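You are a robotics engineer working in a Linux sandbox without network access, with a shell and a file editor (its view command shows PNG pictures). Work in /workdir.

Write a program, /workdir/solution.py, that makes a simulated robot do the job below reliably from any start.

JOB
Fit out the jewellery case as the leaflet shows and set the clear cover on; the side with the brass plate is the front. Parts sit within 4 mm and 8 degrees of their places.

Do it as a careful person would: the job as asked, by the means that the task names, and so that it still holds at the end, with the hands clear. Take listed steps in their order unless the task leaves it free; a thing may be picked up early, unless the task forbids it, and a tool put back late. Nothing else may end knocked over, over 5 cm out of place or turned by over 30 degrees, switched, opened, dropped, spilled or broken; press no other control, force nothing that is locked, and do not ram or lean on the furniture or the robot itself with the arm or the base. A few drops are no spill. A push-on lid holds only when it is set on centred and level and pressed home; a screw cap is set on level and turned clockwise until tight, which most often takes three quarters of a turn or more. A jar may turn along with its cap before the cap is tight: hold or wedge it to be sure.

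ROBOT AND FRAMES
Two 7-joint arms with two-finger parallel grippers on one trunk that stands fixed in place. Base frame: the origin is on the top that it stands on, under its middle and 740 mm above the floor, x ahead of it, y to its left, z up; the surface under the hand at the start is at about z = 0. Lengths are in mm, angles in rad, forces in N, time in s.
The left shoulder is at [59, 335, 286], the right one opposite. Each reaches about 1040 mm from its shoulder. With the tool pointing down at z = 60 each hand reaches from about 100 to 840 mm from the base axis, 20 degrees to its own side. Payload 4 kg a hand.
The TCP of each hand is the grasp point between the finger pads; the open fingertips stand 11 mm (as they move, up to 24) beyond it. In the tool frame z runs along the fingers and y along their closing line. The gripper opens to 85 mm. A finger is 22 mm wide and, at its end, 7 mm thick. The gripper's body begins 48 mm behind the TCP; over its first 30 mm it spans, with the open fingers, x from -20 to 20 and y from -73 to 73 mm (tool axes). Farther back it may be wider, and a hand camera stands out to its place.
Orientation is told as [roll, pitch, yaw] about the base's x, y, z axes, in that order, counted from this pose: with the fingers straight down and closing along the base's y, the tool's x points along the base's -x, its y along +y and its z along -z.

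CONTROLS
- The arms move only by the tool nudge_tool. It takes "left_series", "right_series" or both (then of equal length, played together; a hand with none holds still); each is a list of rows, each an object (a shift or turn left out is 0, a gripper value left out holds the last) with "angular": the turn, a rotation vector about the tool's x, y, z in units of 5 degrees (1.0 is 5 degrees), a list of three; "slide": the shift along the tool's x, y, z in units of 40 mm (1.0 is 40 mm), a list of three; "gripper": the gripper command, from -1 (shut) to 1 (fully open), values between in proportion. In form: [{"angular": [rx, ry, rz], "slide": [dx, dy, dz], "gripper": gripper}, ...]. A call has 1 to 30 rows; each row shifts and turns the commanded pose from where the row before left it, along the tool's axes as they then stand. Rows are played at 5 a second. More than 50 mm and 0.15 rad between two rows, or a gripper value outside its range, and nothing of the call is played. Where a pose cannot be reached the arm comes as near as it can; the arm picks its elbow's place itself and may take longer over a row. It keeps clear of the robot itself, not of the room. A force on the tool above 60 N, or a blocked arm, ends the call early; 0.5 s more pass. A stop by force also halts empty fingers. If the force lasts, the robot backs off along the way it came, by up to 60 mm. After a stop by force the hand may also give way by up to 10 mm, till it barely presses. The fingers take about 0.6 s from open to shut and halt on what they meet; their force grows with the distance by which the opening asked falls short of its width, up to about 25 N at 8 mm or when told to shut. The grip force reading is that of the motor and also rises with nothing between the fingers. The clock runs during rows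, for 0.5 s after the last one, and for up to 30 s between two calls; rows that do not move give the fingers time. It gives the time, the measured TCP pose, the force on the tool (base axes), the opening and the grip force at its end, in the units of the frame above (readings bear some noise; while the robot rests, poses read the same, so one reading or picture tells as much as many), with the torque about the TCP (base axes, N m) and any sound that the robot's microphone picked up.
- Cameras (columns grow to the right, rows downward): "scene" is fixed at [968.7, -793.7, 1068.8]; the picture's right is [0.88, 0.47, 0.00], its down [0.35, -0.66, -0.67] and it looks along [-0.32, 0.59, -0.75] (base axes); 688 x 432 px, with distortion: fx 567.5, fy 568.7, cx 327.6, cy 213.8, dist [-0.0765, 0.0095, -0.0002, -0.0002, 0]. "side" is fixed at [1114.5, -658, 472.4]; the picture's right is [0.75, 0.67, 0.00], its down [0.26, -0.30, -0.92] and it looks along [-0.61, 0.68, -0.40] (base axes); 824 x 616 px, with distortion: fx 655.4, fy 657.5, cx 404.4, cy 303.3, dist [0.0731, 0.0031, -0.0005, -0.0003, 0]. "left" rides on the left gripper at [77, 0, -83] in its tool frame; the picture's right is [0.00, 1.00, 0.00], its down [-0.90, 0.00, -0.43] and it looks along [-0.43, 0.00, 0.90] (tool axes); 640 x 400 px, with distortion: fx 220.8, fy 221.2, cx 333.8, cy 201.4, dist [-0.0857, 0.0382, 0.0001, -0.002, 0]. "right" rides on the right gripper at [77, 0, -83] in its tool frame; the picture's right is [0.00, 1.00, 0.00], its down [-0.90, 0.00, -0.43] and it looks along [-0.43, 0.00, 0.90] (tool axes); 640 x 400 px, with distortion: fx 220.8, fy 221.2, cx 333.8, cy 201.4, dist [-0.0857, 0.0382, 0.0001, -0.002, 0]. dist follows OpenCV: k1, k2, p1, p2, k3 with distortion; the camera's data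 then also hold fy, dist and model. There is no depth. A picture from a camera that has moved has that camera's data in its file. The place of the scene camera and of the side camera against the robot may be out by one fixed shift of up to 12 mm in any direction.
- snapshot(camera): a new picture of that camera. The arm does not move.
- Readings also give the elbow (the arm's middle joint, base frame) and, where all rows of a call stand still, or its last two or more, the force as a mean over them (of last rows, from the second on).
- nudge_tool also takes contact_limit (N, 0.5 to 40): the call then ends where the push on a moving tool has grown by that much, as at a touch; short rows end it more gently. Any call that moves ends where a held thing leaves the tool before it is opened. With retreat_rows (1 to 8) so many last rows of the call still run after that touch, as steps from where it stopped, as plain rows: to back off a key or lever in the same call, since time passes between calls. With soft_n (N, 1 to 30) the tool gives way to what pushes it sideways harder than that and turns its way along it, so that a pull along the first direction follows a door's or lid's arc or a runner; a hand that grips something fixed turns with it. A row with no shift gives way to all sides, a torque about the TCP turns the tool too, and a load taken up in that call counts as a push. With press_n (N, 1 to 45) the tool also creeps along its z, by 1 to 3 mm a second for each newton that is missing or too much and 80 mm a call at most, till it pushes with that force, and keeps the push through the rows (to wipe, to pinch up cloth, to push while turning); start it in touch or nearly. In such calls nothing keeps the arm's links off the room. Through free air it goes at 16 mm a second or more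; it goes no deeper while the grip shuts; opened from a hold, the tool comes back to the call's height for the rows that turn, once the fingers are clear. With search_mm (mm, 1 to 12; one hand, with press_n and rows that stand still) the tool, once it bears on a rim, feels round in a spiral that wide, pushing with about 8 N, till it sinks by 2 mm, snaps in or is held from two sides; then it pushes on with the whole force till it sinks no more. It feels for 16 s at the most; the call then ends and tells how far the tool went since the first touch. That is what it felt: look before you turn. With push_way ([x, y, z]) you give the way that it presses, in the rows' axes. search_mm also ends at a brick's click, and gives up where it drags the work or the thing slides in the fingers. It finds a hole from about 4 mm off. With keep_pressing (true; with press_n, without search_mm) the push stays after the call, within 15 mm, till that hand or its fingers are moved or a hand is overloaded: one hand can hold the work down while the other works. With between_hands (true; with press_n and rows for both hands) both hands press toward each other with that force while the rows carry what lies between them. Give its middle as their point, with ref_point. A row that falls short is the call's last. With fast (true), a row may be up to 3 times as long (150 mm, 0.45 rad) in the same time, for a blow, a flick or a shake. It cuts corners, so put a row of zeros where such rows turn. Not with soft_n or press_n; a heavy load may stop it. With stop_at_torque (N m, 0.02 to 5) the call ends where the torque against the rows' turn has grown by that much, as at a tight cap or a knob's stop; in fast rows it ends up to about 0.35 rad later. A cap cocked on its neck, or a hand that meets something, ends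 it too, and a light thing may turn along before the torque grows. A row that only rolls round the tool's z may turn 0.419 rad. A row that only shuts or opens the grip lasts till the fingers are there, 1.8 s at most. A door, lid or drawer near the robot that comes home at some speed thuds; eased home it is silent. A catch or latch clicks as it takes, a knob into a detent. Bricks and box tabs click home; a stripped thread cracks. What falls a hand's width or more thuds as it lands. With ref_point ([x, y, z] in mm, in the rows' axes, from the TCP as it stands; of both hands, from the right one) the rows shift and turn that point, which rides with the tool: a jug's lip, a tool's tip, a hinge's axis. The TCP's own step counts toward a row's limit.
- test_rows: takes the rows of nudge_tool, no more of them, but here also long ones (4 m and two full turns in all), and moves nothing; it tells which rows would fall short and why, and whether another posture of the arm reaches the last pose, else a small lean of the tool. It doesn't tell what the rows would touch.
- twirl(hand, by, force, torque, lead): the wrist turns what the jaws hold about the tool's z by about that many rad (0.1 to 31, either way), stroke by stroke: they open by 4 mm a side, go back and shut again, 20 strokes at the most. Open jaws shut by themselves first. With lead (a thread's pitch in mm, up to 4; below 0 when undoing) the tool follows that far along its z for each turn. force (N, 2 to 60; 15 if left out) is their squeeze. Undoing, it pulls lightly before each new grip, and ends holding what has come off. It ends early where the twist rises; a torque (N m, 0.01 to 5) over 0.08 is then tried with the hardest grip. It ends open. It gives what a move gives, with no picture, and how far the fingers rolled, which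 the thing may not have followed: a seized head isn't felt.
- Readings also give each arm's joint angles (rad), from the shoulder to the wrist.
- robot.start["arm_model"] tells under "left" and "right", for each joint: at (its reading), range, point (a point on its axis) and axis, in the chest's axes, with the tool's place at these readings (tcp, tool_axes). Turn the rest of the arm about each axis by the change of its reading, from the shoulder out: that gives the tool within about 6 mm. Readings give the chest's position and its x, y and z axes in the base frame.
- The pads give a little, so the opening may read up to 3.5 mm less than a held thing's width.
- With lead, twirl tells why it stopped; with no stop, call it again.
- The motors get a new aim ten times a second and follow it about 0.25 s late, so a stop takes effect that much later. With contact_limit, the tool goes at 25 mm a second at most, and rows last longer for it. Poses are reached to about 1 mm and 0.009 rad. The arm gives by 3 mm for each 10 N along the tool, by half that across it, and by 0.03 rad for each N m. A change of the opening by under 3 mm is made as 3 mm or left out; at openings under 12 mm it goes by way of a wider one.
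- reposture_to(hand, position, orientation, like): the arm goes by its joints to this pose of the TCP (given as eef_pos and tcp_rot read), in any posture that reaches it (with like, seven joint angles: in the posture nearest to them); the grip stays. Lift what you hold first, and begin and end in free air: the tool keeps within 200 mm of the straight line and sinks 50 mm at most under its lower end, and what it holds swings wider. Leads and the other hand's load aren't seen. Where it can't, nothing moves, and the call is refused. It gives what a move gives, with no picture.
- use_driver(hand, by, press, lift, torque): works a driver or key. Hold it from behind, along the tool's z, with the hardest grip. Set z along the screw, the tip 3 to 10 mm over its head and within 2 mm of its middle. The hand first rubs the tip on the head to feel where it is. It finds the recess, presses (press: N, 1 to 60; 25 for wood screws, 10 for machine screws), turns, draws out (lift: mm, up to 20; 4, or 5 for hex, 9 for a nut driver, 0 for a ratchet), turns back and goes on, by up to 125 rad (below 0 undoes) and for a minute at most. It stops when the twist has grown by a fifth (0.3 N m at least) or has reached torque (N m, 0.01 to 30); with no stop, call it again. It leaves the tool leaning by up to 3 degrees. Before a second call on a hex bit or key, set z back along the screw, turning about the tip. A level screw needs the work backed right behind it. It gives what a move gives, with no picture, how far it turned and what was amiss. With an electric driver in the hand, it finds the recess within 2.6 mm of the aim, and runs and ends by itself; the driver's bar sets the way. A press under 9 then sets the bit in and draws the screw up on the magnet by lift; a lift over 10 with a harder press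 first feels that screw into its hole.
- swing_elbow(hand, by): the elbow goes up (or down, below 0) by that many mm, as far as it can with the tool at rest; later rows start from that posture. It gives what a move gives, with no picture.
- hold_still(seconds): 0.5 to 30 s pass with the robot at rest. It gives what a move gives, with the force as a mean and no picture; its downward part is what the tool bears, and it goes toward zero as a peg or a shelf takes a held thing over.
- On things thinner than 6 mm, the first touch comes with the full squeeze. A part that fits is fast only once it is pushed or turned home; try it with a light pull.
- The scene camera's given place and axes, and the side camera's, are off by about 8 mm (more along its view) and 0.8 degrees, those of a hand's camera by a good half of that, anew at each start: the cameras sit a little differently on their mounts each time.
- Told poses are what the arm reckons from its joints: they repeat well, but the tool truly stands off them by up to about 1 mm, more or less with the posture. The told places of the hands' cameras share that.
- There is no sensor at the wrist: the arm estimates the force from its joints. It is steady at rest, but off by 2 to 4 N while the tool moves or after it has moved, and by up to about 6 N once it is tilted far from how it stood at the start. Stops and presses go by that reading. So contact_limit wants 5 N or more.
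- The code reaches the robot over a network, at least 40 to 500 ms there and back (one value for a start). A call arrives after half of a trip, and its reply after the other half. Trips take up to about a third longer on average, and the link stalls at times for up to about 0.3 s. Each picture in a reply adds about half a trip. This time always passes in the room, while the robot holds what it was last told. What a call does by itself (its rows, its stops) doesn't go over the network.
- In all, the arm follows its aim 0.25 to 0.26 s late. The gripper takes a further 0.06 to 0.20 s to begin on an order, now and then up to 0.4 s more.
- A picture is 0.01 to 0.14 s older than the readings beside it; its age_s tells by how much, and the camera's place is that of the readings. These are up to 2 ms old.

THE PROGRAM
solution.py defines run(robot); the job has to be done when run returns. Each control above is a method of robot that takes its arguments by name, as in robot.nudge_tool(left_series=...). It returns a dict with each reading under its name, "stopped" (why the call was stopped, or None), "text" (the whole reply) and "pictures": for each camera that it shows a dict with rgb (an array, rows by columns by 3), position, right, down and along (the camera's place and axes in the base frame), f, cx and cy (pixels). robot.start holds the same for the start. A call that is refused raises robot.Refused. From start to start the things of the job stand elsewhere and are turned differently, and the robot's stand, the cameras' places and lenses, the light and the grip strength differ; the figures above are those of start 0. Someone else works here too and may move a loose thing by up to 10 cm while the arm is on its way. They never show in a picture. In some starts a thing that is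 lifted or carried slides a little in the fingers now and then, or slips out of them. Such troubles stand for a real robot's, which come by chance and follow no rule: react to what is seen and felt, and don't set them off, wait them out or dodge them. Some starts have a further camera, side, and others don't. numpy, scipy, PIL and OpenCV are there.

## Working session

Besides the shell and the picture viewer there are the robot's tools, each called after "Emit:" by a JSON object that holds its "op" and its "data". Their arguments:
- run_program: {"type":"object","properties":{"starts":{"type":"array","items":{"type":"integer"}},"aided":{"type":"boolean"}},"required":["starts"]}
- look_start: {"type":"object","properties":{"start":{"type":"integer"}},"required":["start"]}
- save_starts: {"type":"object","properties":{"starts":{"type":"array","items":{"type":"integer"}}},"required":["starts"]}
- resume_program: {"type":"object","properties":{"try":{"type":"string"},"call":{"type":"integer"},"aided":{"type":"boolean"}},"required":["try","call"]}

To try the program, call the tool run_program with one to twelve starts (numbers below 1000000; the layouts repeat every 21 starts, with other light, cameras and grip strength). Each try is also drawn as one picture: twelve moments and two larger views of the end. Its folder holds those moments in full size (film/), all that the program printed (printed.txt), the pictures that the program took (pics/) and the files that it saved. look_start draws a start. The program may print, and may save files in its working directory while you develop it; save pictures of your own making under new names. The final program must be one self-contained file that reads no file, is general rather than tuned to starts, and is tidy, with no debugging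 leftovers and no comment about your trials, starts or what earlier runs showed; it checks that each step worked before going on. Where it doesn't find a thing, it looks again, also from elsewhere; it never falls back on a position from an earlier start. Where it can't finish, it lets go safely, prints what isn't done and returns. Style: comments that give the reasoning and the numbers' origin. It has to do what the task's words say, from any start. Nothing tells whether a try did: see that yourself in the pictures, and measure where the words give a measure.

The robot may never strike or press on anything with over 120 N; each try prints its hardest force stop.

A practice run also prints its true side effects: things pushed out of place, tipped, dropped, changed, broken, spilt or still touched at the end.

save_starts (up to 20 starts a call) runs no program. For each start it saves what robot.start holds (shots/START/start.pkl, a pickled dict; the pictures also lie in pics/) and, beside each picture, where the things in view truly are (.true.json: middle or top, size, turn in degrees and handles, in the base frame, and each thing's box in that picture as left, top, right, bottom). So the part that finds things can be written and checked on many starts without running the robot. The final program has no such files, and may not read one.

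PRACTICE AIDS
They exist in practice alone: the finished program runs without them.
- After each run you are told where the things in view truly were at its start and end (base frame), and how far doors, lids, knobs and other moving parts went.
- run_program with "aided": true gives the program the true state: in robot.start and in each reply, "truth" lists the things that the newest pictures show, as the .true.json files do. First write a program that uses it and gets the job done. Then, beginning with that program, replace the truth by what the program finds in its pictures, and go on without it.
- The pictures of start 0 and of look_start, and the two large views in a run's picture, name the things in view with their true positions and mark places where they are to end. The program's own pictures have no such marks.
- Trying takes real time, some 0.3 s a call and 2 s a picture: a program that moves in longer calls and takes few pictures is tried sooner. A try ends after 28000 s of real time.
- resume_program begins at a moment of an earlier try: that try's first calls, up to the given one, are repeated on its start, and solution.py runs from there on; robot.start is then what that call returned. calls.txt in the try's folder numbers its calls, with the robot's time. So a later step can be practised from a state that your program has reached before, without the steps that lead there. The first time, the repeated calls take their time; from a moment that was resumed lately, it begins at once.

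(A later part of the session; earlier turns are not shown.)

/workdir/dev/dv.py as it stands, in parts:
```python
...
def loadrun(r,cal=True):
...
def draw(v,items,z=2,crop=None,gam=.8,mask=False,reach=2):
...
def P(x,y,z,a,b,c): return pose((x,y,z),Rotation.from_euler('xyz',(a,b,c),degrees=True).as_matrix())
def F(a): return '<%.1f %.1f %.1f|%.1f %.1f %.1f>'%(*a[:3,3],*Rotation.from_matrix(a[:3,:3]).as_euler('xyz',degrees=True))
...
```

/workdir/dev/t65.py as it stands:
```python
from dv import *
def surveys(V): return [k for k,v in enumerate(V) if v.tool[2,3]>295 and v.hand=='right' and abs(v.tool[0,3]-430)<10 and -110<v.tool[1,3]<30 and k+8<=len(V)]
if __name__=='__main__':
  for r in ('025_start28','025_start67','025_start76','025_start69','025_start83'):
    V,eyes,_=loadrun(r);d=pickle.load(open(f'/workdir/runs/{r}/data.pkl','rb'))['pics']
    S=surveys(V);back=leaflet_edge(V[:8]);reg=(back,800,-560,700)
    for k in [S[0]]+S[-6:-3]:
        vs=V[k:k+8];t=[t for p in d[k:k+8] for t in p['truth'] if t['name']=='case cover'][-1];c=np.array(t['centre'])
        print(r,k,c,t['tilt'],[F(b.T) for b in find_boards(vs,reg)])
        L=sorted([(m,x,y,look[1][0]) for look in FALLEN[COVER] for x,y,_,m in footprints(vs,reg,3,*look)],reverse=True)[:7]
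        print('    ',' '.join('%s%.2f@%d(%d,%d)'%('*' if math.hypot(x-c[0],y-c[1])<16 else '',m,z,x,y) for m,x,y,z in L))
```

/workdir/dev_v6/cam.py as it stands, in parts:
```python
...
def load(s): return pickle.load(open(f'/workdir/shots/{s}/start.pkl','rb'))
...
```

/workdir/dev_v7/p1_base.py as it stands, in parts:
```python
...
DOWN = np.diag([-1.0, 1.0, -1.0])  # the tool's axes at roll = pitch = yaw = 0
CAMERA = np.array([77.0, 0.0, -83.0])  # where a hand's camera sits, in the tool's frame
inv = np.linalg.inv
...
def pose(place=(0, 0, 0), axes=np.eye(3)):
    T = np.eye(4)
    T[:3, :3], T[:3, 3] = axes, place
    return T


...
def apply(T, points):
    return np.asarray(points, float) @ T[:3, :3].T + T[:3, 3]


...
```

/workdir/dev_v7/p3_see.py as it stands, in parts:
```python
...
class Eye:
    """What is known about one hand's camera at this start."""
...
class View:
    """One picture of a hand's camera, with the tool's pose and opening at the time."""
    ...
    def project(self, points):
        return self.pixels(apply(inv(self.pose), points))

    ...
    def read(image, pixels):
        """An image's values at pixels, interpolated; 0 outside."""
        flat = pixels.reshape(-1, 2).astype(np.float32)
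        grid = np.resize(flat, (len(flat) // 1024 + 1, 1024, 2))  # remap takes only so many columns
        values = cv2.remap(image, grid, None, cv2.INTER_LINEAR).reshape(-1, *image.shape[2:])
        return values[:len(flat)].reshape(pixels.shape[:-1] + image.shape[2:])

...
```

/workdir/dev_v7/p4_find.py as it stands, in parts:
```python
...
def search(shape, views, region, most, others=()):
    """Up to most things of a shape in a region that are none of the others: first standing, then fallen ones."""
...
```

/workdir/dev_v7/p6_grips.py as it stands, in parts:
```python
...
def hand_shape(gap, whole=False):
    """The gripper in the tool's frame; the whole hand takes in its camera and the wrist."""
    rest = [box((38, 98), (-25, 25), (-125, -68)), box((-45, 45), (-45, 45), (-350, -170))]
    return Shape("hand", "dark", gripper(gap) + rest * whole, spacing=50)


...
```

```bash
cd /workdir; for r in 29 32 34; do echo "#### $r"; awk '/DROP ring cone/{f=1} f' runs/027_start$r/log.txt | grep -v "try \|pic s\|boards\|found watch\|found cover\|find case" | cut -c1-330 | head -24; done
```

```text
#### 29
623 1713s DROP ring cone 0.62 <579.3 -118.3 121.6|-179.9 0.1 58.5>
623 1713s TROUBLE dropped on purpose: ring cone 
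651 1816s found ring cone <667.2 -156.4 28.9|178.6 -58.8 119.2> ERR(2 1 -0|1 tilt 121/121)
651 1816s ==== 8 ring cone
663 1863s inspect ring cone <665.2 -157.2 28.5|174.5 -58.4 122.0> 0.57 was <667.2 -156.4 28.9|178.6 -58.8 119.2> ERR(1 1 -1|4 tilt 121/121)
663 1868s   again <665.2 -157.2 28.5|174.5 -58.4 122.0> 0.57 ERR(1 1 -1|4 tilt 121/121)
668 1878s not there <1.6 1.3 -1.4|0.1 0.0 -0.0> <600.4 -12.3 231.4|-179.9 0.0 0.0> [-0.8  0.4 -2.3] [ 0.4  0.9 -0.3  0.8  0.3  1.5 -0.7]
671 1883s spots [[ 630. -274.] [ 630. -332.] [476. 270.] [ 620. -240.] [490. 236.] [492. 302.] [ 652. -304.] [ 652. -224.] [ 608. -304.] [ 656. -356.] [496. 192.]]
671 1883s   plan 62.17 [[right <665.2 -157.2 28.5|174.5 -58.4 122.0> <651.4 -131.2 34.5|-176.6 -31.4 -64.5>] [right <478.7 276.9 34.1|174.5 -58.4 -88.0> <477.6 247.5 40.1|-176.6 -31.4 85.5>] [right <478.7 276.9 34.1|174.5 -58.4 -88.0> <477.4 244.6 38.0|-176.1 -41.4 84.7>] [right <630.0 -278.0 17.1|0.0 -30.0 -90.0> <630.0 -282.7 
676 1895s STOP stopped in row 6 (right hand): the force on the tool changed by as much as was asked <649.7 -132.3 63.9|-177.0 -31.5 -64.5> 37.40 [-1.5 -0.2 -0.4] [ 345.  -118.9  513.1]
676 1895s TROUBLE the right arm was stopped in row 6 (right hand): the force on the tool changed by as much as was asked 
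706 1977s found ring cone <666.6 -156.3 28.8|178.1 -59.1 119.1> ERR(2 1 -0|1 tilt 121/121)
706 1977s ==== 8 ring cone
718 2020s inspect ring cone <666.4 -156.5 28.0|-179.5 -58.6 117.6> 0.64 was <666.6 -156.3 28.8|178.1 -59.1 119.1> ERR(1 0 -1|-0 tilt 121/121)
718 2023s   again <666.4 -156.5 28.0|-179.5 -58.6 117.6> 0.64 ERR(1 0 -1|-0 tilt 121/121)
725 2037s spots [[ 630. -290.] [ 630. -254.] [ 630. -332.] [476. 270.] [490. 236.] [ 610. -224.] [492. 304.] [ 652. -226.] [ 656. -356.]]
725 2037s   plan 41.62 [[right <666.4 -156.5 28.0|-179.5 -58.6 117.6> <651.2 -127.9 31.9|179.7 -41.4 -61.8>] [right <630.0 -294.0 17.1|0.0 -30.0 -90.0> <630.0 -298.7 49.4|-180.0 50.0 -90.0>] [right <630.0 -294.0 17.1|0.0 -30.0 -90.0> <630.0 -270.8 57.4|180.0 30.0 90.0>] [right <576.0 -76.0 12.8|0.0 0.0 -81.4> <576.0 -76.1 59.3|1
730 2048s STOP stopped in row 6 (right hand): the force on the tool changed by as much as was asked <651.1 -127.0 60.0|-179.9 -41.7 -62.1> 37.10 [-1.6  1.  -0.7] [337.9 -78.9 477. ]
730 2048s TROUBLE the right arm was stopped in row 6 (right hand): the force on the tool changed by as much as was asked 
759 2145s found ring cone <665.9 -157.1 29.0|179.7 -58.7 117.7> ERR(1 -0 -0|-0 tilt 121/121)
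759 2145s ==== 8 ring cone
771 2186s inspect ring cone <666.1 -156.6 28.3|178.2 -58.4 119.2> 0.59 was <665.9 -157.1 29.0|179.7 -58.7 117.7> ERR(1 0 -1|1 tilt 122/121)
771 2197s   again <666.1 -156.6 28.3|178.2 -58.4 119.2> 0.59 ERR(1 0 -1|1 tilt 122/121)
778 2210s spots [[ 630. -296.] [ 630. -260.] [ 630. -332.] [476. 268.] [ 614. -228.] [ 650. -230.] [490. 234.] [492. 302.] [ 656. -356.]]
#### 32
551 1364s DROP ring cone 0.79 <553.4 -109.9 122.6|-179.8 0.2 70.8>
551 1364s TROUBLE dropped on purpose: ring cone 
580 1450s found ring cone <556.5 -138.0 23.9|179.3 -75.9 -86.9> ERR(0 2 0|0 tilt 104/104)
580 1450s ==== 8 ring cone
592 1509s inspect ring cone <556.6 -138.9 24.5|-177.6 -75.4 -89.3> 0.46 was <556.5 -138.0 23.9|179.3 -75.9 -86.9> ERR(1 1 1|-2 tilt 105/104)
592 1512s   again <556.6 -138.9 24.5|-177.6 -75.4 -89.3> 0.46 ERR(1 1 1|-2 tilt 105/104)
600 1541s spots [[ 540. -290.] [ 540. -254.] [ 540. -330.] [382. 254.] [ 520. -224.] [396. 214.] [350. 272.] [ 566. -354.]]
600 1541s   plan 35.90 [[right <556.6 -138.9 24.5|-177.6 -75.4 -89.3> <558.0 -168.7 37.7|179.3 -24.6 93.3>] [right <540.0 -294.0 17.1|0.0 -30.0 -90.0> <540.0 -298.7 49.4|-180.0 50.0 -90.0>] [right <540.0 -294.0 17.1|0.0 -30.0 -90.0> <540.0 -270.8 57.4|180.0 30.0 90.0>] [right <561.3 -83.0 12.3|-0.0 -0.0 -89.7> <561.3 -82.9 58.7|
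605 1557s STOP stopped in row 6 (right hand): the force on the tool changed by as much as was asked <557.6 -167.9 60.8|179.7 -24.6 93.0> 37.60 [-0.6 -3.2 -0.8] [ 365.9 -396.2  566.9]
605 1557s TROUBLE the right arm was stopped in row 6 (right hand): the force on the tool changed by as much as was asked 
635 1674s found ring cone <557.5 -146.9 22.2|17.3 80.9 -70.2> ERR(1 -8 8|17 tilt 81/104)
635 1674s ==== 8 ring cone
646 1723s inspect ring cone <556.6 -139.0 24.9|179.5 75.0 92.9> 0.45 was <557.5 -146.9 22.2|17.3 80.9 -70.2> ERR(1 1 1|-0 tilt 105/104)
646 1731s   again <556.6 -139.0 24.9|179.5 75.0 92.9> 0.45 ERR(1 1 1|-0 tilt 105/104)
653 1748s spots [[ 540. -304.] [ 540. -268.] [ 550. -338.] [ 526. -234.] [384. 254.] [ 562. -240.] [350. 268.] [396. 214.] [ 516. -354.]]
653 1748s   plan 36.03 [[right <556.6 -139.0 24.9|179.5 75.0 92.9> <558.4 -168.9 37.8|179.9 -25.0 93.5>] [right <540.0 -308.0 17.1|-0.0 30.0 90.0> <540.0 -312.7 49.4|-180.0 50.0 -90.0>] [right <540.0 -308.0 17.1|-0.0 30.0 90.0> <540.0 -284.8 57.4|180.0 30.0 90.0>] [right <560.4 -83.6 13.3|0.0 0.0 90.5> <560.4 -83.6 59.8|-180.0 0
658 1759s STOP stopped in row 7 (right hand): the force on the tool changed by as much as was asked <558.6 -168.6 60.5|179.8 -25.0 93.5> 37.20 [-0.7 -4.4  4.5] [ 364.9 -369.8  573. ]
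658 1759s TROUBLE the right arm was stopped in row 7 (right hand): the force on the tool changed by as much as was asked 
687 1844s found ring cone <556.8 -137.8 24.7|178.3 75.3 91.1> ERR(1 2 1|-2 tilt 105/104)
687 1844s ==== 8 ring cone
699 1886s inspect ring cone <557.0 -138.7 24.6|176.2 75.4 89.4> 0.46 was <556.8 -137.8 24.7|178.3 75.3 91.1> ERR(1 1 1|-4 tilt 105/104)
699 1890s   again <557.0 -138.7 24.6|176.2 75.4 89.4> 0.46 ERR(1 1 1|-4 tilt 105/104)
707 1906s spots [[ 540. -308.] [ 540. -272.] [ 528. -238.] [ 528. -342.] [384. 254.] [ 564. -350.] [ 564. -246.] [396. 212.] [352. 270.]]
707 1906s   plan 36.00 [[right <557.0 -138.7 24.6|176.2 75.4 89.4> <558.4 -168.4 37.7|178.9 -24.6 93.5>] [right <540.0 -312.0 17.1|-0.0 30.0 90.0> <540.0 -316.7 49.4|-180.0 50.0 -90.0>] [right <540.0 -312.0 17.1|-0.0 30.0 90.0> <540.0 -288.8 57.4|180.0 30.0 90.0>] [right <561.4 -82.7 11.9|0.0 -0.0 90.3> <561.4 -82.7 58.4|-180.0 
#### 34
620 1572s DROP ring cone 0.48 <586.1 -0.5 121.3|-179.9 0.1 45.9>
620 1572s TROUBLE dropped on purpose: ring cone 
648 1678s found ring cone <592.4 26.1 28.6|174.4 -67.4 12.1> ERR(-0 1 -0|5 tilt 113/113)
648 1678s ==== 8 ring cone
657 1732s inspect ring cone <593.6 24.3 30.0|178.5 -66.1 8.2> 0.59 was <592.4 26.1 28.6|174.4 -67.4 12.1> ERR(1 -0 1|1 tilt 114/113)
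657 1739s   again <593.6 24.3 30.0|178.5 -66.1 8.2> 0.59 ERR(1 -0 1|1 tilt 114/113)
664 1757s spots [[ 630. -142.] [ 630. -106.] [634. -70.] [478. 470.] [648. -36.] [492. 436.] [494. 504.] [ 656. -166.] [498. 400.] [ 604. -166.] [446. 452.]]
664 1758s   drag ring cone 51 [32.9 44.   0. ] 0.55 0.4 <621.7 32.0 54.4|180.0 0.0 -36.8>
668 1771s STOP stopped in row 13 (left hand): the force on the tool changed by as much as was asked <622.0 33.4 52.7|-179.9 0.1 -36.9> 0.00 [-1.2  0.6  2.3] [438.1 268.  460. ]
670 1780s TROUBLE there was no room to grip the ring cone 
702 1872s found ring cone <768.9 674.1 3.4|-4.3 -13.9 -178.1> ERR(162 646 6|-5 tilt 15/113)
702 1872s ==== 8 ring cone
711 1904s inspect ring cone <770.8 673.4 11.6|-4.4 -19.6 -173.8> 0.01 was <768.9 674.1 3.4|-4.3 -13.9 -178.1> ERR(166 645 13|-1 tilt 20/113)
711 1906s   again <778.5 673.5 10.8|-4.5 -3.0 -165.4> 0.03 ERR(167 645 14|8 tilt 5/113)
711 1906s TROUBLE the ring cone is not where it was 
740 1988s found ring cone <591.9 26.2 28.9|175.4 -67.4 11.1> ERR(0 1 -0|4 tilt 113/113)
740 1988s ==== 8 ring cone
749 2023s inspect ring cone <593.5 23.4 30.4|178.5 -66.0 8.0> 0.55 was <591.9 26.2 28.9|175.4 -67.4 11.1> ERR(2 -1 1|1 tilt 114/113)
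749 2026s   again <593.5 23.4 30.4|178.5 -66.0 8.0> 0.55 ERR(2 -1 1|1 tilt 114/113)
756 2040s spots [[ 630. -142.] [ 630. -106.] [634. -70.] [478. 468.] [648. -36.] [492. 434.] [494. 500.] [ 656. -166.] [498. 398.] [ 604. -166.] [446. 452.]]
756 2041s   drag ring cone 51 [33.1 44.   0. ] 0.55 0.4 <621.6 31.1 54.8|180.0 0.0 -37.0>
760 2051s STOP stopped in row 13 (left hand): the force on the tool changed by as much as was asked <622.5 32.1 52.9|-179.8 0.2 -36.7> 0.00 [-2.2 -0.2  1.6] [441.9 272.  453. ]
762 2059s TROUBLE there was no room to grip the ring cone 
793 2166s found ring cone <592.1 25.7 29.1|177.1 -67.4 9.6> ERR(0 2 0|3 tilt 113/113)
```

```bash
cd /workdir; awk '/DROP cover/{f=1} f' runs/027_start37/log.txt | grep -v "pic s\|boards\|find case" | cut -c1-200 | head -30; grep -n "STOP" runs/027_start37/log.txt | grep -v "as was asked" | cut -c1-250; echo; awk '/DROP cover/{f=1} f' runs/027_start36/log.txt | grep -v "pic s\|boards\|find case\|try cover.* 0.0[0-9]$" | cut -c1-200 | head -24;  echo; awk '/DROP cover/{f=1} f' runs/027_start35/log.txt | grep -v "pic s\|boards\|find case\|try cover.* 0.0[0-9]$" | cut -c1-200 | head -34
```

```text
1035 3025s DROP cover 0.48 <509.0 -124.2 171.8|-179.9 -0.2 45.8>
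1035 3025s TROUBLE dropped on purpose: cover 
1063 3083s     try cover True 0.15 <488.7 -141.1 29.4|-0.0 -0.0 144.0> 0.60
1063 3083s     try cover True 0.14 <505.6 21.1 -11.7|-0.0 -0.0 92.7> 0.14
1063 3083s     try cover True 0.19 <509.8 -11.2 7.6|0.0 0.0 86.4> 0.09
1063 3083s     try cover True 0.18 <638.5 228.6 2.7|-0.0 -0.0 73.7> 0.08
1063 3083s     try cover True 0.15 <638.9 189.1 1.5|0.0 -0.0 69.9> 0.02
1063 3083s     try cover True 0.13 <640.8 274.1 4.4|0.0 -0.0 102.2> 0.02
1063 3088s     try cover False 0.27 <488.9 -140.0 31.1|-0.0 -0.0 142.0> 0.64
1063 3088s     try cover False 0.16 <488.9 -139.9 31.3|-0.0 -0.0 142.0> 0.66
1063 3088s     try cover False 0.12 <511.5 -6.3 17.6|0.0 -0.0 88.0> 0.06
1063 3088s     try cover False 0.12 <593.6 108.0 60.6|0.0 0.0 28.0> 0.00
1063 3088s     try cover False 0.11 <646.4 265.2 45.7|0.0 -0.0 122.0> 0.00
1063 3088s     try cover False 0.11 <640.0 189.6 20.4|-0.0 0.0 70.0> 0.00
1063 3088s ==== 11 cover
1063 3088s TROUBLE no cover is to be seen 
1093 3172s     try cover True 0.19 <488.7 -140.1 28.3|-0.0 -0.0 140.0> 0.71
1093 3172s     try cover True 0.16 <508.7 10.7 0.8|0.0 -0.0 38.5> 0.14
1093 3172s     try cover True 0.16 <513.1 -24.9 7.8|-0.0 0.0 19.2> 0.10
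1093 3172s     try cover True 0.17 <639.6 215.9 8.3|-0.0 -0.0 53.9> 0.06
1093 3172s     try cover True 0.16 <640.7 257.0 6.9|0.0 -0.0 138.0> 0.01
1093 3172s     try cover True 0.13 <639.3 174.4 7.9|0.0 -0.0 60.3> 0.01
1093 3178s     try cover False 0.27 <488.7 -140.1 28.3|-0.0 -0.0 140.0> 0.70
1093 3178s     try cover False 0.18 <488.7 -140.1 28.3|-0.0 -0.0 140.0> 0.71
1093 3178s     try cover False 0.12 <513.2 -23.9 9.4|0.0 -0.0 19.2> 0.10
1093 3178s     try cover False 0.11 <507.1 19.3 26.8|-0.0 0.0 104.0> 0.02
1093 3178s     try cover False 0.16 <642.8 244.4 45.8|0.0 0.0 64.0> 0.00
1093 3178s     try cover False 0.10 <642.6 105.5 49.0|0.0 -0.0 56.0> 0.00
1093 3178s ==== 11 cover
1093 3178s TROUBLE no cover is to be seen 
518:777 2264s STOP stopped in row 8 (left hand): the held thing left the tool <611.0 207.4 118.0|179.8 0.1 33.2> 0.00 [-2.7 -0.8  0.4] [379.9 380.1 554.9]
605:942 2810s STOP stopped in row 3 (left hand): the force on the tool passed its limit at 60 N (the readings are from after the stop) <626.3 354.3 46.0|179.4 51.9 118.4> 49.30 [-0.1 -2.2 -0.9] [412.9 418.9 498.1]
609:945 2819s STOP stopped in row 6 (left hand): the held thing left the tool <623.6 231.3 130.2|179.8 33.5 94.1> 0.00 [-1.5 -2.  -1.1] [374.  289.1 562.9]

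803 1940s DROP cover 0.85 <581.2 167.3 174.6|-179.9 0.2 -28.1>
803 1940s TROUBLE dropped on purpose: cover 
834 2004s     try cover True 0.18 <550.7 130.7 25.6|-0.0 -0.0 156.0> 0.76
834 2004s found cover <550.7 130.7 25.6|-0.0 -0.0 156.0> ERR(-7 -8 -1|10 tilt 0/20)
834 2004s ==== 11 cover
834 2004s   plan 10.01 
843 2028s inspect cover <550.7 130.6 25.8|-0.0 -0.0 156.0> 0.71 was <550.7 130.7 25.6|-0.0 -0.0 156.0> ERR(-7 -8 -1|10 tilt 0/20)
850 2037s spots [[528. -84.] [564. -88.] [ 596. -106.] [502. -60.] [ 500. -108.] [596. -70.] [544. -52.] [ 538. -118.] [ 572. -132.] [ 620. -132.] [476. -36.] [624. -48.]]
850 2037s   plan 10.29 
855 2047s gripped cover 24.10 31.9 <550.3 130.5 112.2|-179.7 0.0 -24.0> [0.7 1.2 2.4]
856 2049s   in hand 0.17 moved <-0.0 -0.6 0.0|0.0 -0.0 -0.2> ERR(-7 -8 -1|10 tilt 0/20)
861 2061s STOP stopped in row 10 (left hand): the force on the tool changed by as much as was asked <530.7 -83.9 110.4|-179.2 -0.0 -89.4> 22.90 [-0.8  0.4 -3.1] [417.2 206.  472. ]
863 2064s ==== 11 cover
863 2064s   plan 10.35 
874 2077s inspect cover <536.0 -87.9 6.9|-0.5 -0.0 91.8> 0.38 was <532.2 -84.8 22.9|-0.5 -0.0 90.4> ERR(-1 0 1|14 tilt 1/0)
874 2079s   again <536.0 -87.9 6.9|-0.5 -0.0 91.8> 0.38 ERR(-1 0 1|14 tilt 1/0)
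874 2079s TROUBLE the cover is not where it was 
905 2153s     try cover True 0.29 <535.8 -87.1 5.2|-0.0 0.0 77.6> 0.62
905 2159s     try cover False 0.18 <535.8 -87.1 5.2|-0.0 0.0 77.6> 0.61
905 2159s ==== 11 cover
905 2159s TROUBLE no cover is to be seen 
934 2246s     try cover True 0.32 <537.7 -87.2 5.2|0.0 -0.1 77.6> 0.93
934 2246s found cover <537.7 -87.2 5.2|0.0 -0.1 77.6> ERR(1 1 -1|-0 tilt 0/0)
934 2246s ==== 11 cover

1100 3032s DROP cover 0.56 <457.7 -88.1 172.9|179.8 0.1 1.9>
1100 3032s TROUBLE dropped on purpose: cover 
1128 3078s     try cover True 0.15 <447.9 -118.6 29.2|-0.0 -0.0 100.0> 0.80
1128 3078s found cover <447.9 -118.6 29.2|-0.0 -0.0 100.0> ERR(-4 -3 0|2 tilt 0/10)
1128 3078s ==== 11 cover
1128 3078s   plan 10.20 
1139 3098s inspect cover <447.6 -118.7 29.1|-0.0 -0.0 100.0> 0.84 was <447.9 -118.6 29.2|-0.0 -0.0 100.0> ERR(-4 -3 0|2 tilt 0/10)
1146 3106s spots [[ 478. -290.] [ 442. -298.] [ 406. -304.] [ 498. -260.] [ 504. -314.] [ 468. -324.] [ 462. -258.] [ 384. -276.] [ 380. -328.] [ 420. -270.] [ 428. -332.] [ 524. -284.]]
1146 3106s   plan 10.05 
1151 3114s gripped cover 22.60 31.5 <447.9 -118.9 115.6|179.9 -0.1 10.2> [-0.7 -2.2 -1.2]
1152 3115s   in hand 0.33 moved <-0.1 0.2 -0.0|0.0 -0.0 -0.2> ERR(-5 -3 0|2 tilt 0/10)
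1157 3129s STOP stopped in row 14 (right hand): the force on the tool changed by as much as was asked <478.0 -289.1 93.5|179.9 0.0 0.5> 21.40 [ 0.   2.  -0.9] [ 281.8 -342.   643.2]
1159 3131s ==== 11 cover
1159 3131s   plan 10.17 
1170 3146s inspect cover <478.6 -288.0 6.4|0.1 0.0 88.9> 0.72 was <477.8 -289.2 7.1|0.1 -0.0 90.1> ERR(-0 1 0|3 tilt 0/0)
1170 3147s   plan 10.17 
1175 3157s gripped cover 21.40 32.0 <479.2 -287.9 92.2|-179.9 0.3 -1.0> [0.5 2.7 0. ]
1176 3159s   in hand 0.52 moved <0.6 -0.0 0.0|0.0 0.0 -0.7> ERR(-0 1 0|2 tilt 0/0)
1180 3168s   case 0.81 <-0.2 0.1 0.8|-0.0 -0.0 0.1> ERR(-1 1 1|-0 tilt 0/0)
1180 3168s   miss <1.6 1.2 10.7|0.3 -0.0 0.1> ERR(-1 1 0|3 tilt 0/0)
1182 3172s   case 0.82 <-0.1 -0.3 -0.3|-0.0 -0.0 -0.1> ERR(-0 1 0|-0 tilt 0/0)
1182 3172s   miss <-0.4 0.6 -0.1|0.3 -0.0 0.1> ERR(0 1 0|3 tilt 0/0)
1183 3180s STOP stopped in row 19 (right hand): the force on the tool changed by as much as was asked <491.2 -1.1 124.1|-179.9 0.4 4.7> 21.40 [-0.7  1.1 -2.6] [ 305.  -190.8  599.1]
1183 3180s   inserted, short by 25.73 0.00 [0 0] [-0.7  1.1 -2.6] 21.40
1185 3186s STOP stopped in row 9 (right hand): the force on the tool changed by as much as was asked <489.8 -0.7 124.0|179.9 0.1 4.8> 21.40 [-0.7  1.3 -4. ] [ 303.1 -190.   600. ]
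1185 3186s   inserted, short by 25.63 0.00 [0 1] [-0.7  1.3 -4. ] 21.40
1187 3192s STOP stopped in row 9 (right hand): the force on the tool changed by as much as was asked <491.7 2.1 124.2|180.0 0.2 4.4> 21.40 [ 0.2  2.  -5.2] [ 303.8 -188.   598. ]
1187 3192s   inserted, short by 25.83 0.00 [1 0] [ 0.2  2.  -5.2] 21.40
1189 3198s STOP stopped in row 10 (right hand): the force on the tool changed by as much as was asked <492.3 -3.5 124.3|-179.8 0.2 4.8> 21.40 [ 0.5  1.4 -3.2] [ 304.1 -191.9  599.7]
1189 3198s   inserted, short by 25.93 0.00 [-1 0] [ 0.5  1.4 -3.2] 21.40
1191 3204s STOP stopped in row 10 (right hand): the force on the tool changed by as much as was asked <494.2 -0.6 123.8|-179.8 0.0 5.0> 21.40 [ 2.   1.3 -5.2] [ 304.9 -190.   599.2]
1191 3204s   inserted, short by 25.43 0.00 [0 -1] [ 2.   1.3 -5.2] 21.40
1193 3209s STOP stopped in row 10 (right hand): the force on the tool changed by as much as was asked <489.3 2.0 124.1|180.0 -0.3 4.4> 21.40 [-0.1  0.8 -3.5] [ 300.2 -188.2  601. ]
1193 3209s   inserted, short by 25.73 0.00 [1 1] [-0.1  0.8 -3.5] 21.40
```

```bash
cd /workdir/dev; cat > t71.py <<'E'
from t65 import *
r='027_start37';V,eyes,_=loadrun(r);d=pickle.load(open(f'/workdir/runs/{r}/data.pkl','rb'))['pics'];S=surveys(V);k=S[-1]
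print([t for t in d[k]['truth'] if t['name']=='case cover'])
ims=[draw(v,[],1) for v in V[k:k+4]]
cv2.imwrite('/workdir/v/a.png',np.vstack([np.hstack(ims[:2]),np.hstack(ims[2:])]))
E
python3 t71.py
```

```text
[{'name': 'case cover', 'centre': [491.0, -133.0, 71.0], 'size': [224.0, 154.0, 82.0], 'yaw': 142.0, 'tilt': 13, 'foot_top_z': [6.0, 136.0]}]
```

View /workdir/v/a.png

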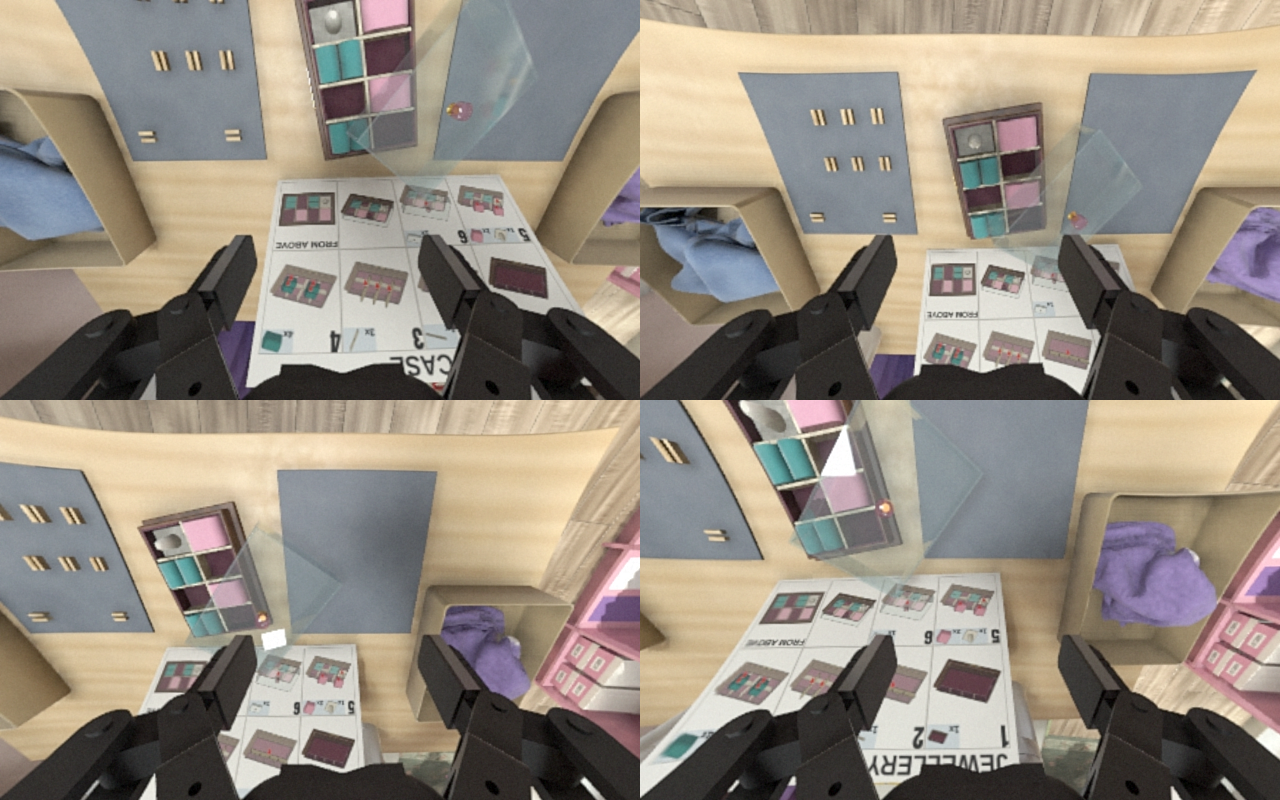

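```bash
cd /workdir; sed -n 583,610p runs/027_start37/log.txt | grep -v "try \|boards" | cut -c1-520; sed -n 938,946p runs/027_start37/calls.txt | cut -c1-260; grep -n "pic s" runs/027_start36/log.txt | grep ":874 " ; grep -n "pic s" runs/027_start35/log.txt | grep ":1170 "
```

```text
896 2670s   miss <-0.7 0.9 11.6|0.0 -0.1 -0.1> ERR(1 -1 -0|1 tilt 0/0)
898 2677s   case 0.93 <0.2 -0.0 0.0|0.0 -0.0 0.0> ERR(-0 -1 0|-0 tilt 0/0)
898 2677s     pic s132 view 197
898 2677s   miss <0.0 0.2 0.7|-0.1 -0.1 0.3> ERR(1 -1 0|0 tilt 0/0)
899 2690s STOP stopped in row 26 (right hand): the force on the tool changed by as much as was asked <599.2 -47.5 58.5|-179.8 -0.1 98.4> 36.80 [-1.5  0.1  0.3] [ 405.2 -248.   512.1]
899 2690s   inserted, short by -2.44 10.90 [0 0] [-1.5  0.1  0.3] 36.80
912 2722s   case 0.83 <-7.3 0.5 -0.2|-0.0 -0.0 0.6> ERR(0 -1 0|-0 tilt 0/0)
912 2722s   check 0.90 0.80 <-1.4 -0.3 -0.0|-0.0 0.0 0.2> ERR(1 -1 -0|-0 tilt 0/0)
912 2722s     pic s133 view 198
912 2722s     pic s134 view 199
912 2722s     pic s135 view 200
912 2722s ==== 10 watch pillow
925 2758s inspect watch pillow <629.0 342.1 29.2|-36.0 -89.6 -23.5> 0.77 was <630.3 341.5 26.7|76.1 -89.8 -136.0> ERR(0 1 0|36 tilt 90/90)
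925 2758s     pic s136 view 201
925 2758s     pic s137 view 202
925 2758s     pic s138 view 203
932 2774s spots [[ 632. -246.] [472. 268.] [ 618. -212.] [506. 336.] [ 616. -278.] [488. 236.] [490. 300.] [542. 342.] [ 654. -218.] [496. 200.]]
932 2775s   plan 37.27 [[left <629.0 342.1 29.2|-36.0 -89.6 -23.5> <620.9 356.0 42.9|-179.7 49.7 120.8>] [left <632.0 -246.0 24.4|0.0 0.0 180.0> <618.4 -246.0 40.6|180.0 -40.0 -0.0>] [right <632.0 -246.0 24.4|0.0 0.0 180.0> <632.0 -246.0 42.9|180.0 0.0 90.0>] [right <507.7 -63.6 30.7|-0.0 0.1 -170.4> <507.7 -63.6 49.2|179.9 -0.0 99.6>]]
938 2793s not there <-1.7 0.2 -3.0|-0.1 1.3 -0.3> <620.5 357.2 46.1|-179.4 48.4 121.2> [-3.1 -2.   5.6] [-0.2  1.   0.5  1.7 -1.5  1.2 -0.6]
939 2795s not there <-1.4 0.8 -2.5|-0.0 1.4 -0.3> <621.1 357.3 45.6|-179.3 48.3 121.2> [-3.5 -1.9  9.9] [-0.2  1.   0.5  1.7 -1.4  1.2 -0.6]
940 2797s not there <-2.0 1.4 -2.8|-0.2 1.3 -0.2> <621.7 357.4 46.2|-179.7 48.4 121.0> [-3.7  0.5 14.2] [-0.2  1.   0.5  1.7 -1.5  1.2 -0.6]
941 2798s not there <-2.0 1.4 -2.6|-0.2 1.3 -0.2> <621.8 357.3 46.1|-179.6 48.4 121.1> [-3.5 -1.1 22.7] [-0.2  1.   0.5  1.7 -1.5  1.2 -0.6]
942 2810s STOP stopped in row 3 (left hand): the force on the tool passed its limit at 60 N (the readings are from after the stop) <626.3 354.3 46.0|179.4 51.9 118.4> 49.30 [-0.1 -2.2 -0.9] [412.9 418.9 498.1]
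942 2810s gripped watch pillow 49.30 37.7 <626.3 354.3 46.0|179.4 51.9 118.4> [-0.1 -2.2 -0.9]
943 2813s   in hand 0.51 moved <-0.8 0.6 0.6|-0.4 -0.0 -0.5> ERR(-4 10 -2|-48 tilt 90/97)
943 2813s     pic s139 view 206
945 2819s STOP stopped in row 6 (left hand): the held thing left the tool <623.6 231.3 130.2|179.8 33.5 94.1> 0.00 [-1.5 -2.  -1.1] [374.  289.1 562.9]
945 2819s TROUBLE the left arm was stopped in row 6 (left hand): the held thing left the tool 
938 1848.1 s nudge_tool
939 1849.3 s nudge_tool
940 1850.5 s nudge_tool
941 1851.7 s nudge_tool
942 1854.4 s nudge_tool
943 1854.8 s snapshot
944 1856.7 s nudge_tool
945 1858.8 s nudge_tool
946 1860.6 s nudge_tool
576:874 2079s     pic s136 view 201
577:874 2079s     pic s137 view 202
578:874 2079s     pic s138 view 203
837:1170 3147s     pic s163 view 270
838:1170 3147s     pic s164 view 271
839:1170 3147s     pic s165 view 272
```

```bash
cd /workdir; python3 - <<'E'
import cv2,numpy as np
ims=[cv2.resize(cv2.imread('runs/027_start37/s%03d.jpg'%k),(640,400),interpolation=cv2.INTER_AREA) for k in (136,137,138,139)]
cv2.imwrite('v/a.png',np.vstack([np.hstack(ims[:2]),np.hstack(ims[2:])]))
E
ls runs/027_start37/film | head -20
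```

```text
00_0s.png
01_49s.png
02_114s.png
03_210s.png
04_327s.png
05_543s.png
06_832s.png
07_1025s.png
08_1263s.png
09_1575s.png
10_2042s.png
11_2489s.png
```

View /workdir/v/a.png

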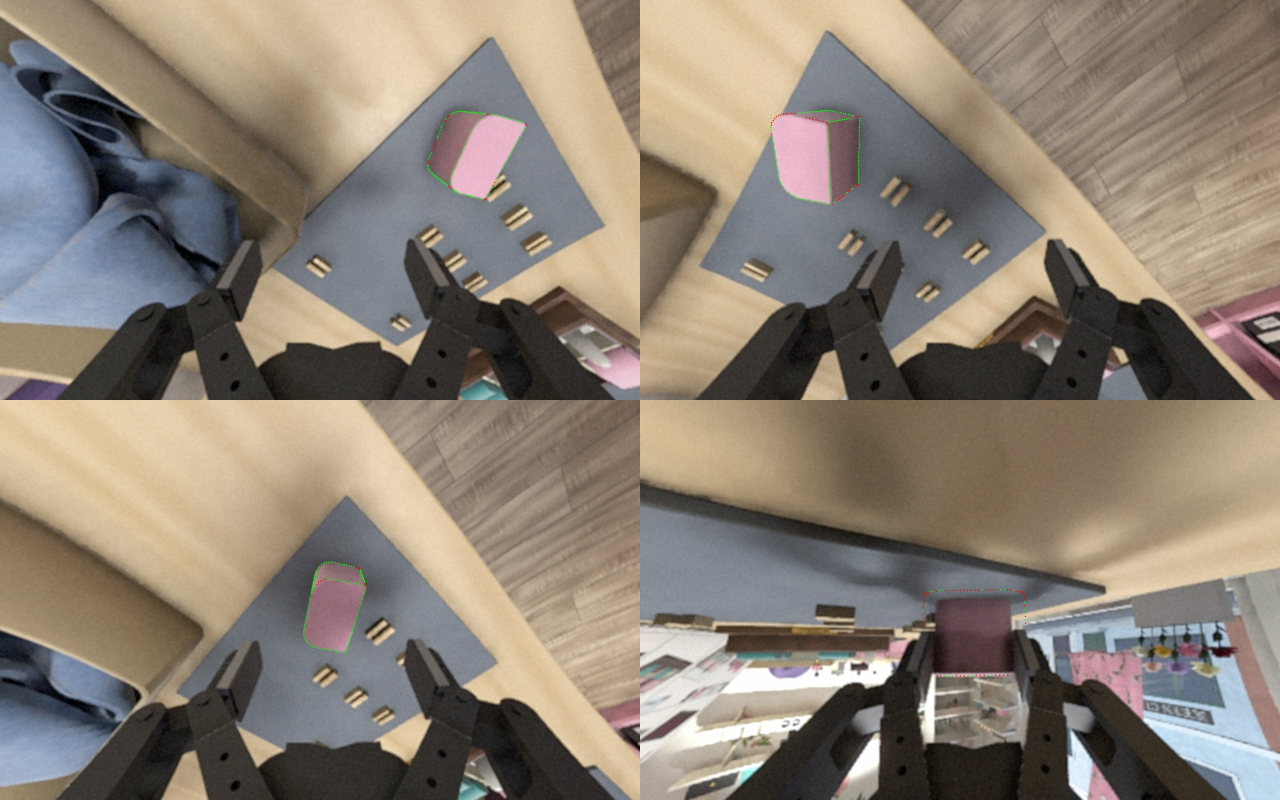

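```bash
cd /workdir/dev; grep -h -A3 "passing" ../runs/027_start{29,31,32,34}/log.txt | grep "pic s" | head -8; cat > t72.py <<'E'
from t65 import *
import re
out=[]
for r in ('027_start29','027_start31','027_start32','027_start34'):
    L=open(f'/workdir/runs/{r}/log.txt').read().splitlines()
    i=next((i for i,l in enumerate(L) if 'passing' in l),None)
    if i is None: continue
    ks=[int(l.split('view')[1]) for l in L[i+1:i+3]]
    V,eyes,_=loadrun(r)
    for a,b in (ks,ks[::-1]):
        v=V[a];im=np.ascontiguousarray((255*(v.rgb/255)**.55)[:,:,::-1].astype(np.uint8))
        for s in hand_shape(round(V[b].gap),True).solids[-2:]+hand_shape(round(V[b].gap),True).solids[:2]:
            w=apply(V[b].tool,s.wire);loc=apply(inv(v.pose),w)
            for q in v.project(w[loc[:,2]>30]): cv2.circle(im,tuple(q.astype(int).tolist()),1,(0,255,0),-1)
        out.append(im)
out=out[:6]
cv2.imwrite('/workdir/v/a.png',np.vstack([np.hstack(out[k:k+2]) for k in range(0,len(out),2)]))
E
python3 t72.py
```

```text
104 336s     pic s005 view 20
104 336s     pic s006 view 21
127 430s     pic s008 view 23
127 430s     pic s009 view 24
204 715s     pic s015 view 38
204 715s     pic s016 view 39
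225 764s     pic s018 view 41
225 764s     pic s019 view 42
```

View /workdir/v/a.png

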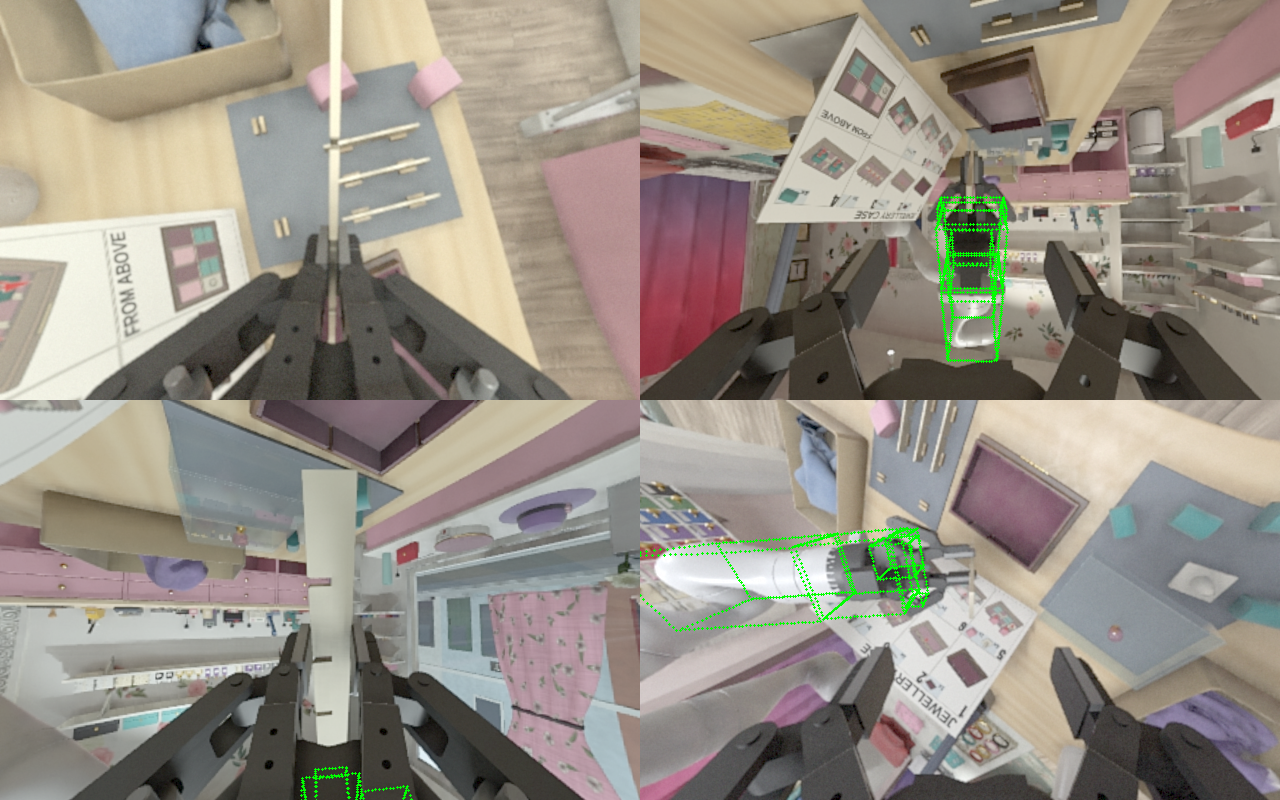

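```bash
cd /workdir/dev; cat > t73.py <<'E'
from dv import *
out=[]
for n in range(40):
    st=pickle.load(open(f'/workdir/shots/{n}/start.pkl','rb'))
    if 'side' not in st['pictures']: continue
    p=st['pictures']['side'];e=Eye();e.table=np.zeros(3)
    T=pose(st['right_eef_pos'],Rotation.from_euler('xyz',st['right_tcp_rot']).as_matrix()@DOWN)
    v=View(p,e,T,85);z=4;c=v.project(apply(T,(30,0,-80))).astype(int)
    if not(70<c[1]<540): continue
    x0,y0=c[0]-80,max(c[1]-80,0)
    im=cv2.resize((255*(v.rgb/255)**.5)[y0:y0+160,x0:x0+160,::-1].astype(np.uint8),None,fx=z,fy=z,interpolation=cv2.INTER_CUBIC)
    for s in hand_shape(85,True).solids[-2:-1]+hand_shape(85,True).solids[2:3]+hand_shape(85,True).solids[6:7]:
        for q in v.project(apply(T,s.wire)): cv2.circle(im,tuple(((q-(x0,y0)+.5)*z).astype(int).tolist()),1,(0,255,0),-1)
    out.append(im)
    if len(out)==2: break
cv2.imwrite('/workdir/v/a.png',np.hstack(out))
E
python3 t73.py
```

```text
(no output)
```

View /workdir/v/a.png

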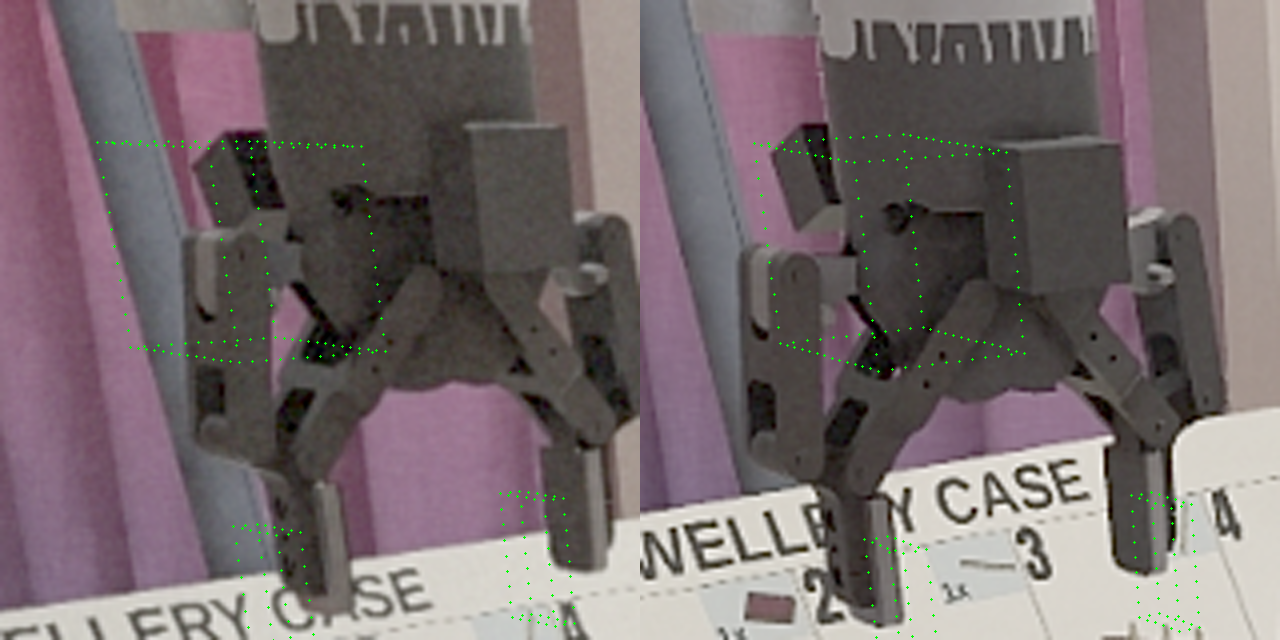

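```bash
cd /workdir/dev; cat > t74.py <<'E'
from dv import *
import re
R=[]
for f in glob.glob('/workdir/runs/0[12]*/log.txt'):
    for l in open(f):
        if ' gripped ' in l or ' STOP ' in l:
            m=re.search(r'<(\S+) (\S+) (\S+)\|(\S+) (\S+) (\S+)>(.*?)(\[.*?\])',l)
            if not m: continue
            T=P(*map(float,m.groups()[:6]));c=apply(T,CAMERA)
            if c[2]<62: R.append((round(c[2],1),f.split('/')[-2],l.split()[0],l.split()[2],F(T),np.round(c[:2]).tolist(),m[8]))
for r in sorted(R)[:30]: print(*r)
E
python3 t74.py
```

```text
33.7 027_start25 658 gripped <364.2 251.6 39.1|-179.8 49.9 -120.5> [307.0, 154.0] [-1.   1.4 -1.3]
33.7 027_start32 485 gripped <391.8 234.3 39.1|179.7 49.9 -58.8> [451.0, 138.0] [ 0.4  0.7 -0.4]
33.8 014_start3 236 gripped <659.9 -174.7 39.4|-180.0 50.0 -59.4> [717.0, -272.0] [-0.1 -2.8  0.1]
33.8 019_start3 511 gripped <646.5 -180.9 39.2|-179.6 49.9 -91.0> [644.0, -294.0] [ 0.3 -2.3 -0.9]
36.6 027_start37 942 STOP <626.3 354.3 46.0|179.4 51.9 118.4> [572.0, 453.0] [-0.1 -2.2 -0.9]
36.6 027_start37 942 gripped <626.3 354.3 46.0|179.4 51.9 118.4> [572.0, 453.0] [-0.1 -2.2 -0.9]
36.8 027_start36 734 gripped <504.7 522.3 42.8|179.9 50.2 -91.6> [502.0, 409.0] [0.1 1.5 6.2]
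37.0 026_start24 515 STOP <478.7 448.0 43.0|179.9 50.2 -90.6> [478.0, 335.0] [ 2.1 -0.1  4.2]
37.1 024_start3 403 STOP <479.7 416.0 42.4|-177.9 49.8 -117.4> [425.0, 317.0] [-0.9  0.   2.4]
37.5 027_start25 1063 gripped <364.4 254.8 42.7|-179.9 49.8 -119.6> [308.0, 157.0] [ 1.2  0.1 -0.3]
37.6 027_start25 952 STOP <471.6 320.7 43.4|-179.7 50.1 -89.8> [472.0, 208.0] [ 0.5 -1.5 -1.1]
37.9 023_start44 650 STOP <363.0 234.4 43.5|-179.3 50.0 -119.3> [307.0, 136.0] [-0.3  1.  -1.2]
38.0 019_start22 605 STOP <631.6 -160.8 43.4|-179.6 49.9 -89.4> [632.0, -274.0] [-0.8 -1.6  1.4]
38.3 024_start12 519 STOP <474.1 438.8 43.7|179.9 49.9 -89.6> [475.0, 326.0] [-0.5  2.   2.2]
38.9 025_start28 441 STOP <477.3 448.0 44.7|179.5 50.1 -90.6> [477.0, 335.0] [0.4 0.1 0.9]
39.2 025_start69 993 gripped <555.5 260.8 44.6|-179.9 49.9 -60.5> [611.0, 162.0] [0.7 3.6 2.3]
39.4 017_start22 359 STOP <497.6 457.8 45.8|178.8 50.4 -30.9> [595.0, 401.0] [ 2.8 -0.8  2. ]
41.9 017_start22 462 gripped <508.1 423.6 41.0|179.8 46.7 -28.7> [608.0, 369.0] [ 1.7 -0.1  1.7]
43.0 026_start5 508 STOP <482.3 396.9 49.0|179.9 50.2 -120.0> [426.0, 299.0] [ 0.  -1.6  0.5]
44.3 027_start34 557 STOP <474.8 408.7 50.9|179.4 50.5 -120.5> [418.0, 311.0] [ 0.  -2.3  3.5]
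45.5 027_start35 821 gripped <489.6 309.6 51.5|179.9 50.2 -90.0> [490.0, 197.0] [-1.5  0.4  2.2]
45.9 027_start37 570 gripped <647.1 -329.6 51.5|-179.9 50.0 92.0> [643.0, -217.0] [-0.5 -1.5  3.1]
46.1 027_start35 693 gripped <491.4 365.4 52.1|179.9 50.2 89.4> [492.0, 478.0] [ 0.4 -0.3  1.1]
46.2 025_start28 551 gripped <492.8 444.3 51.8|179.7 50.0 -61.7> [547.0, 345.0] [ 1.  -1.1  0.6]
46.2 026_start24 440 STOP <479.5 438.4 52.0|-180.0 50.1 -90.4> [479.0, 325.0] [-0.3 -1.   3.3]
46.5 027_start37 465 STOP <647.3 -385.0 52.9|179.6 50.4 -90.2> [647.0, -498.0] [-1.8  0.7 -0.4]
47.1 027_start36 463 STOP <630.2 -68.4 51.9|-179.7 49.6 -89.6> [631.0, -182.0] [-1.1  0.6  3. ]
50.3 019_start22 520 gripped <609.4 313.0 37.0|179.8 40.4 70.3> [647.0, 419.0] [0.  0.2 3.9]
50.4 017_start22 211 STOP <530.1 519.2 55.8|178.8 49.9 -31.7> [627.0, 461.0] [2.  0.  2.2]
52.9 019_start33 438 STOP <484.2 460.0 38.6|-179.3 39.9 1.0> [597.0, 461.0] [-1.   0.   1.1]
```

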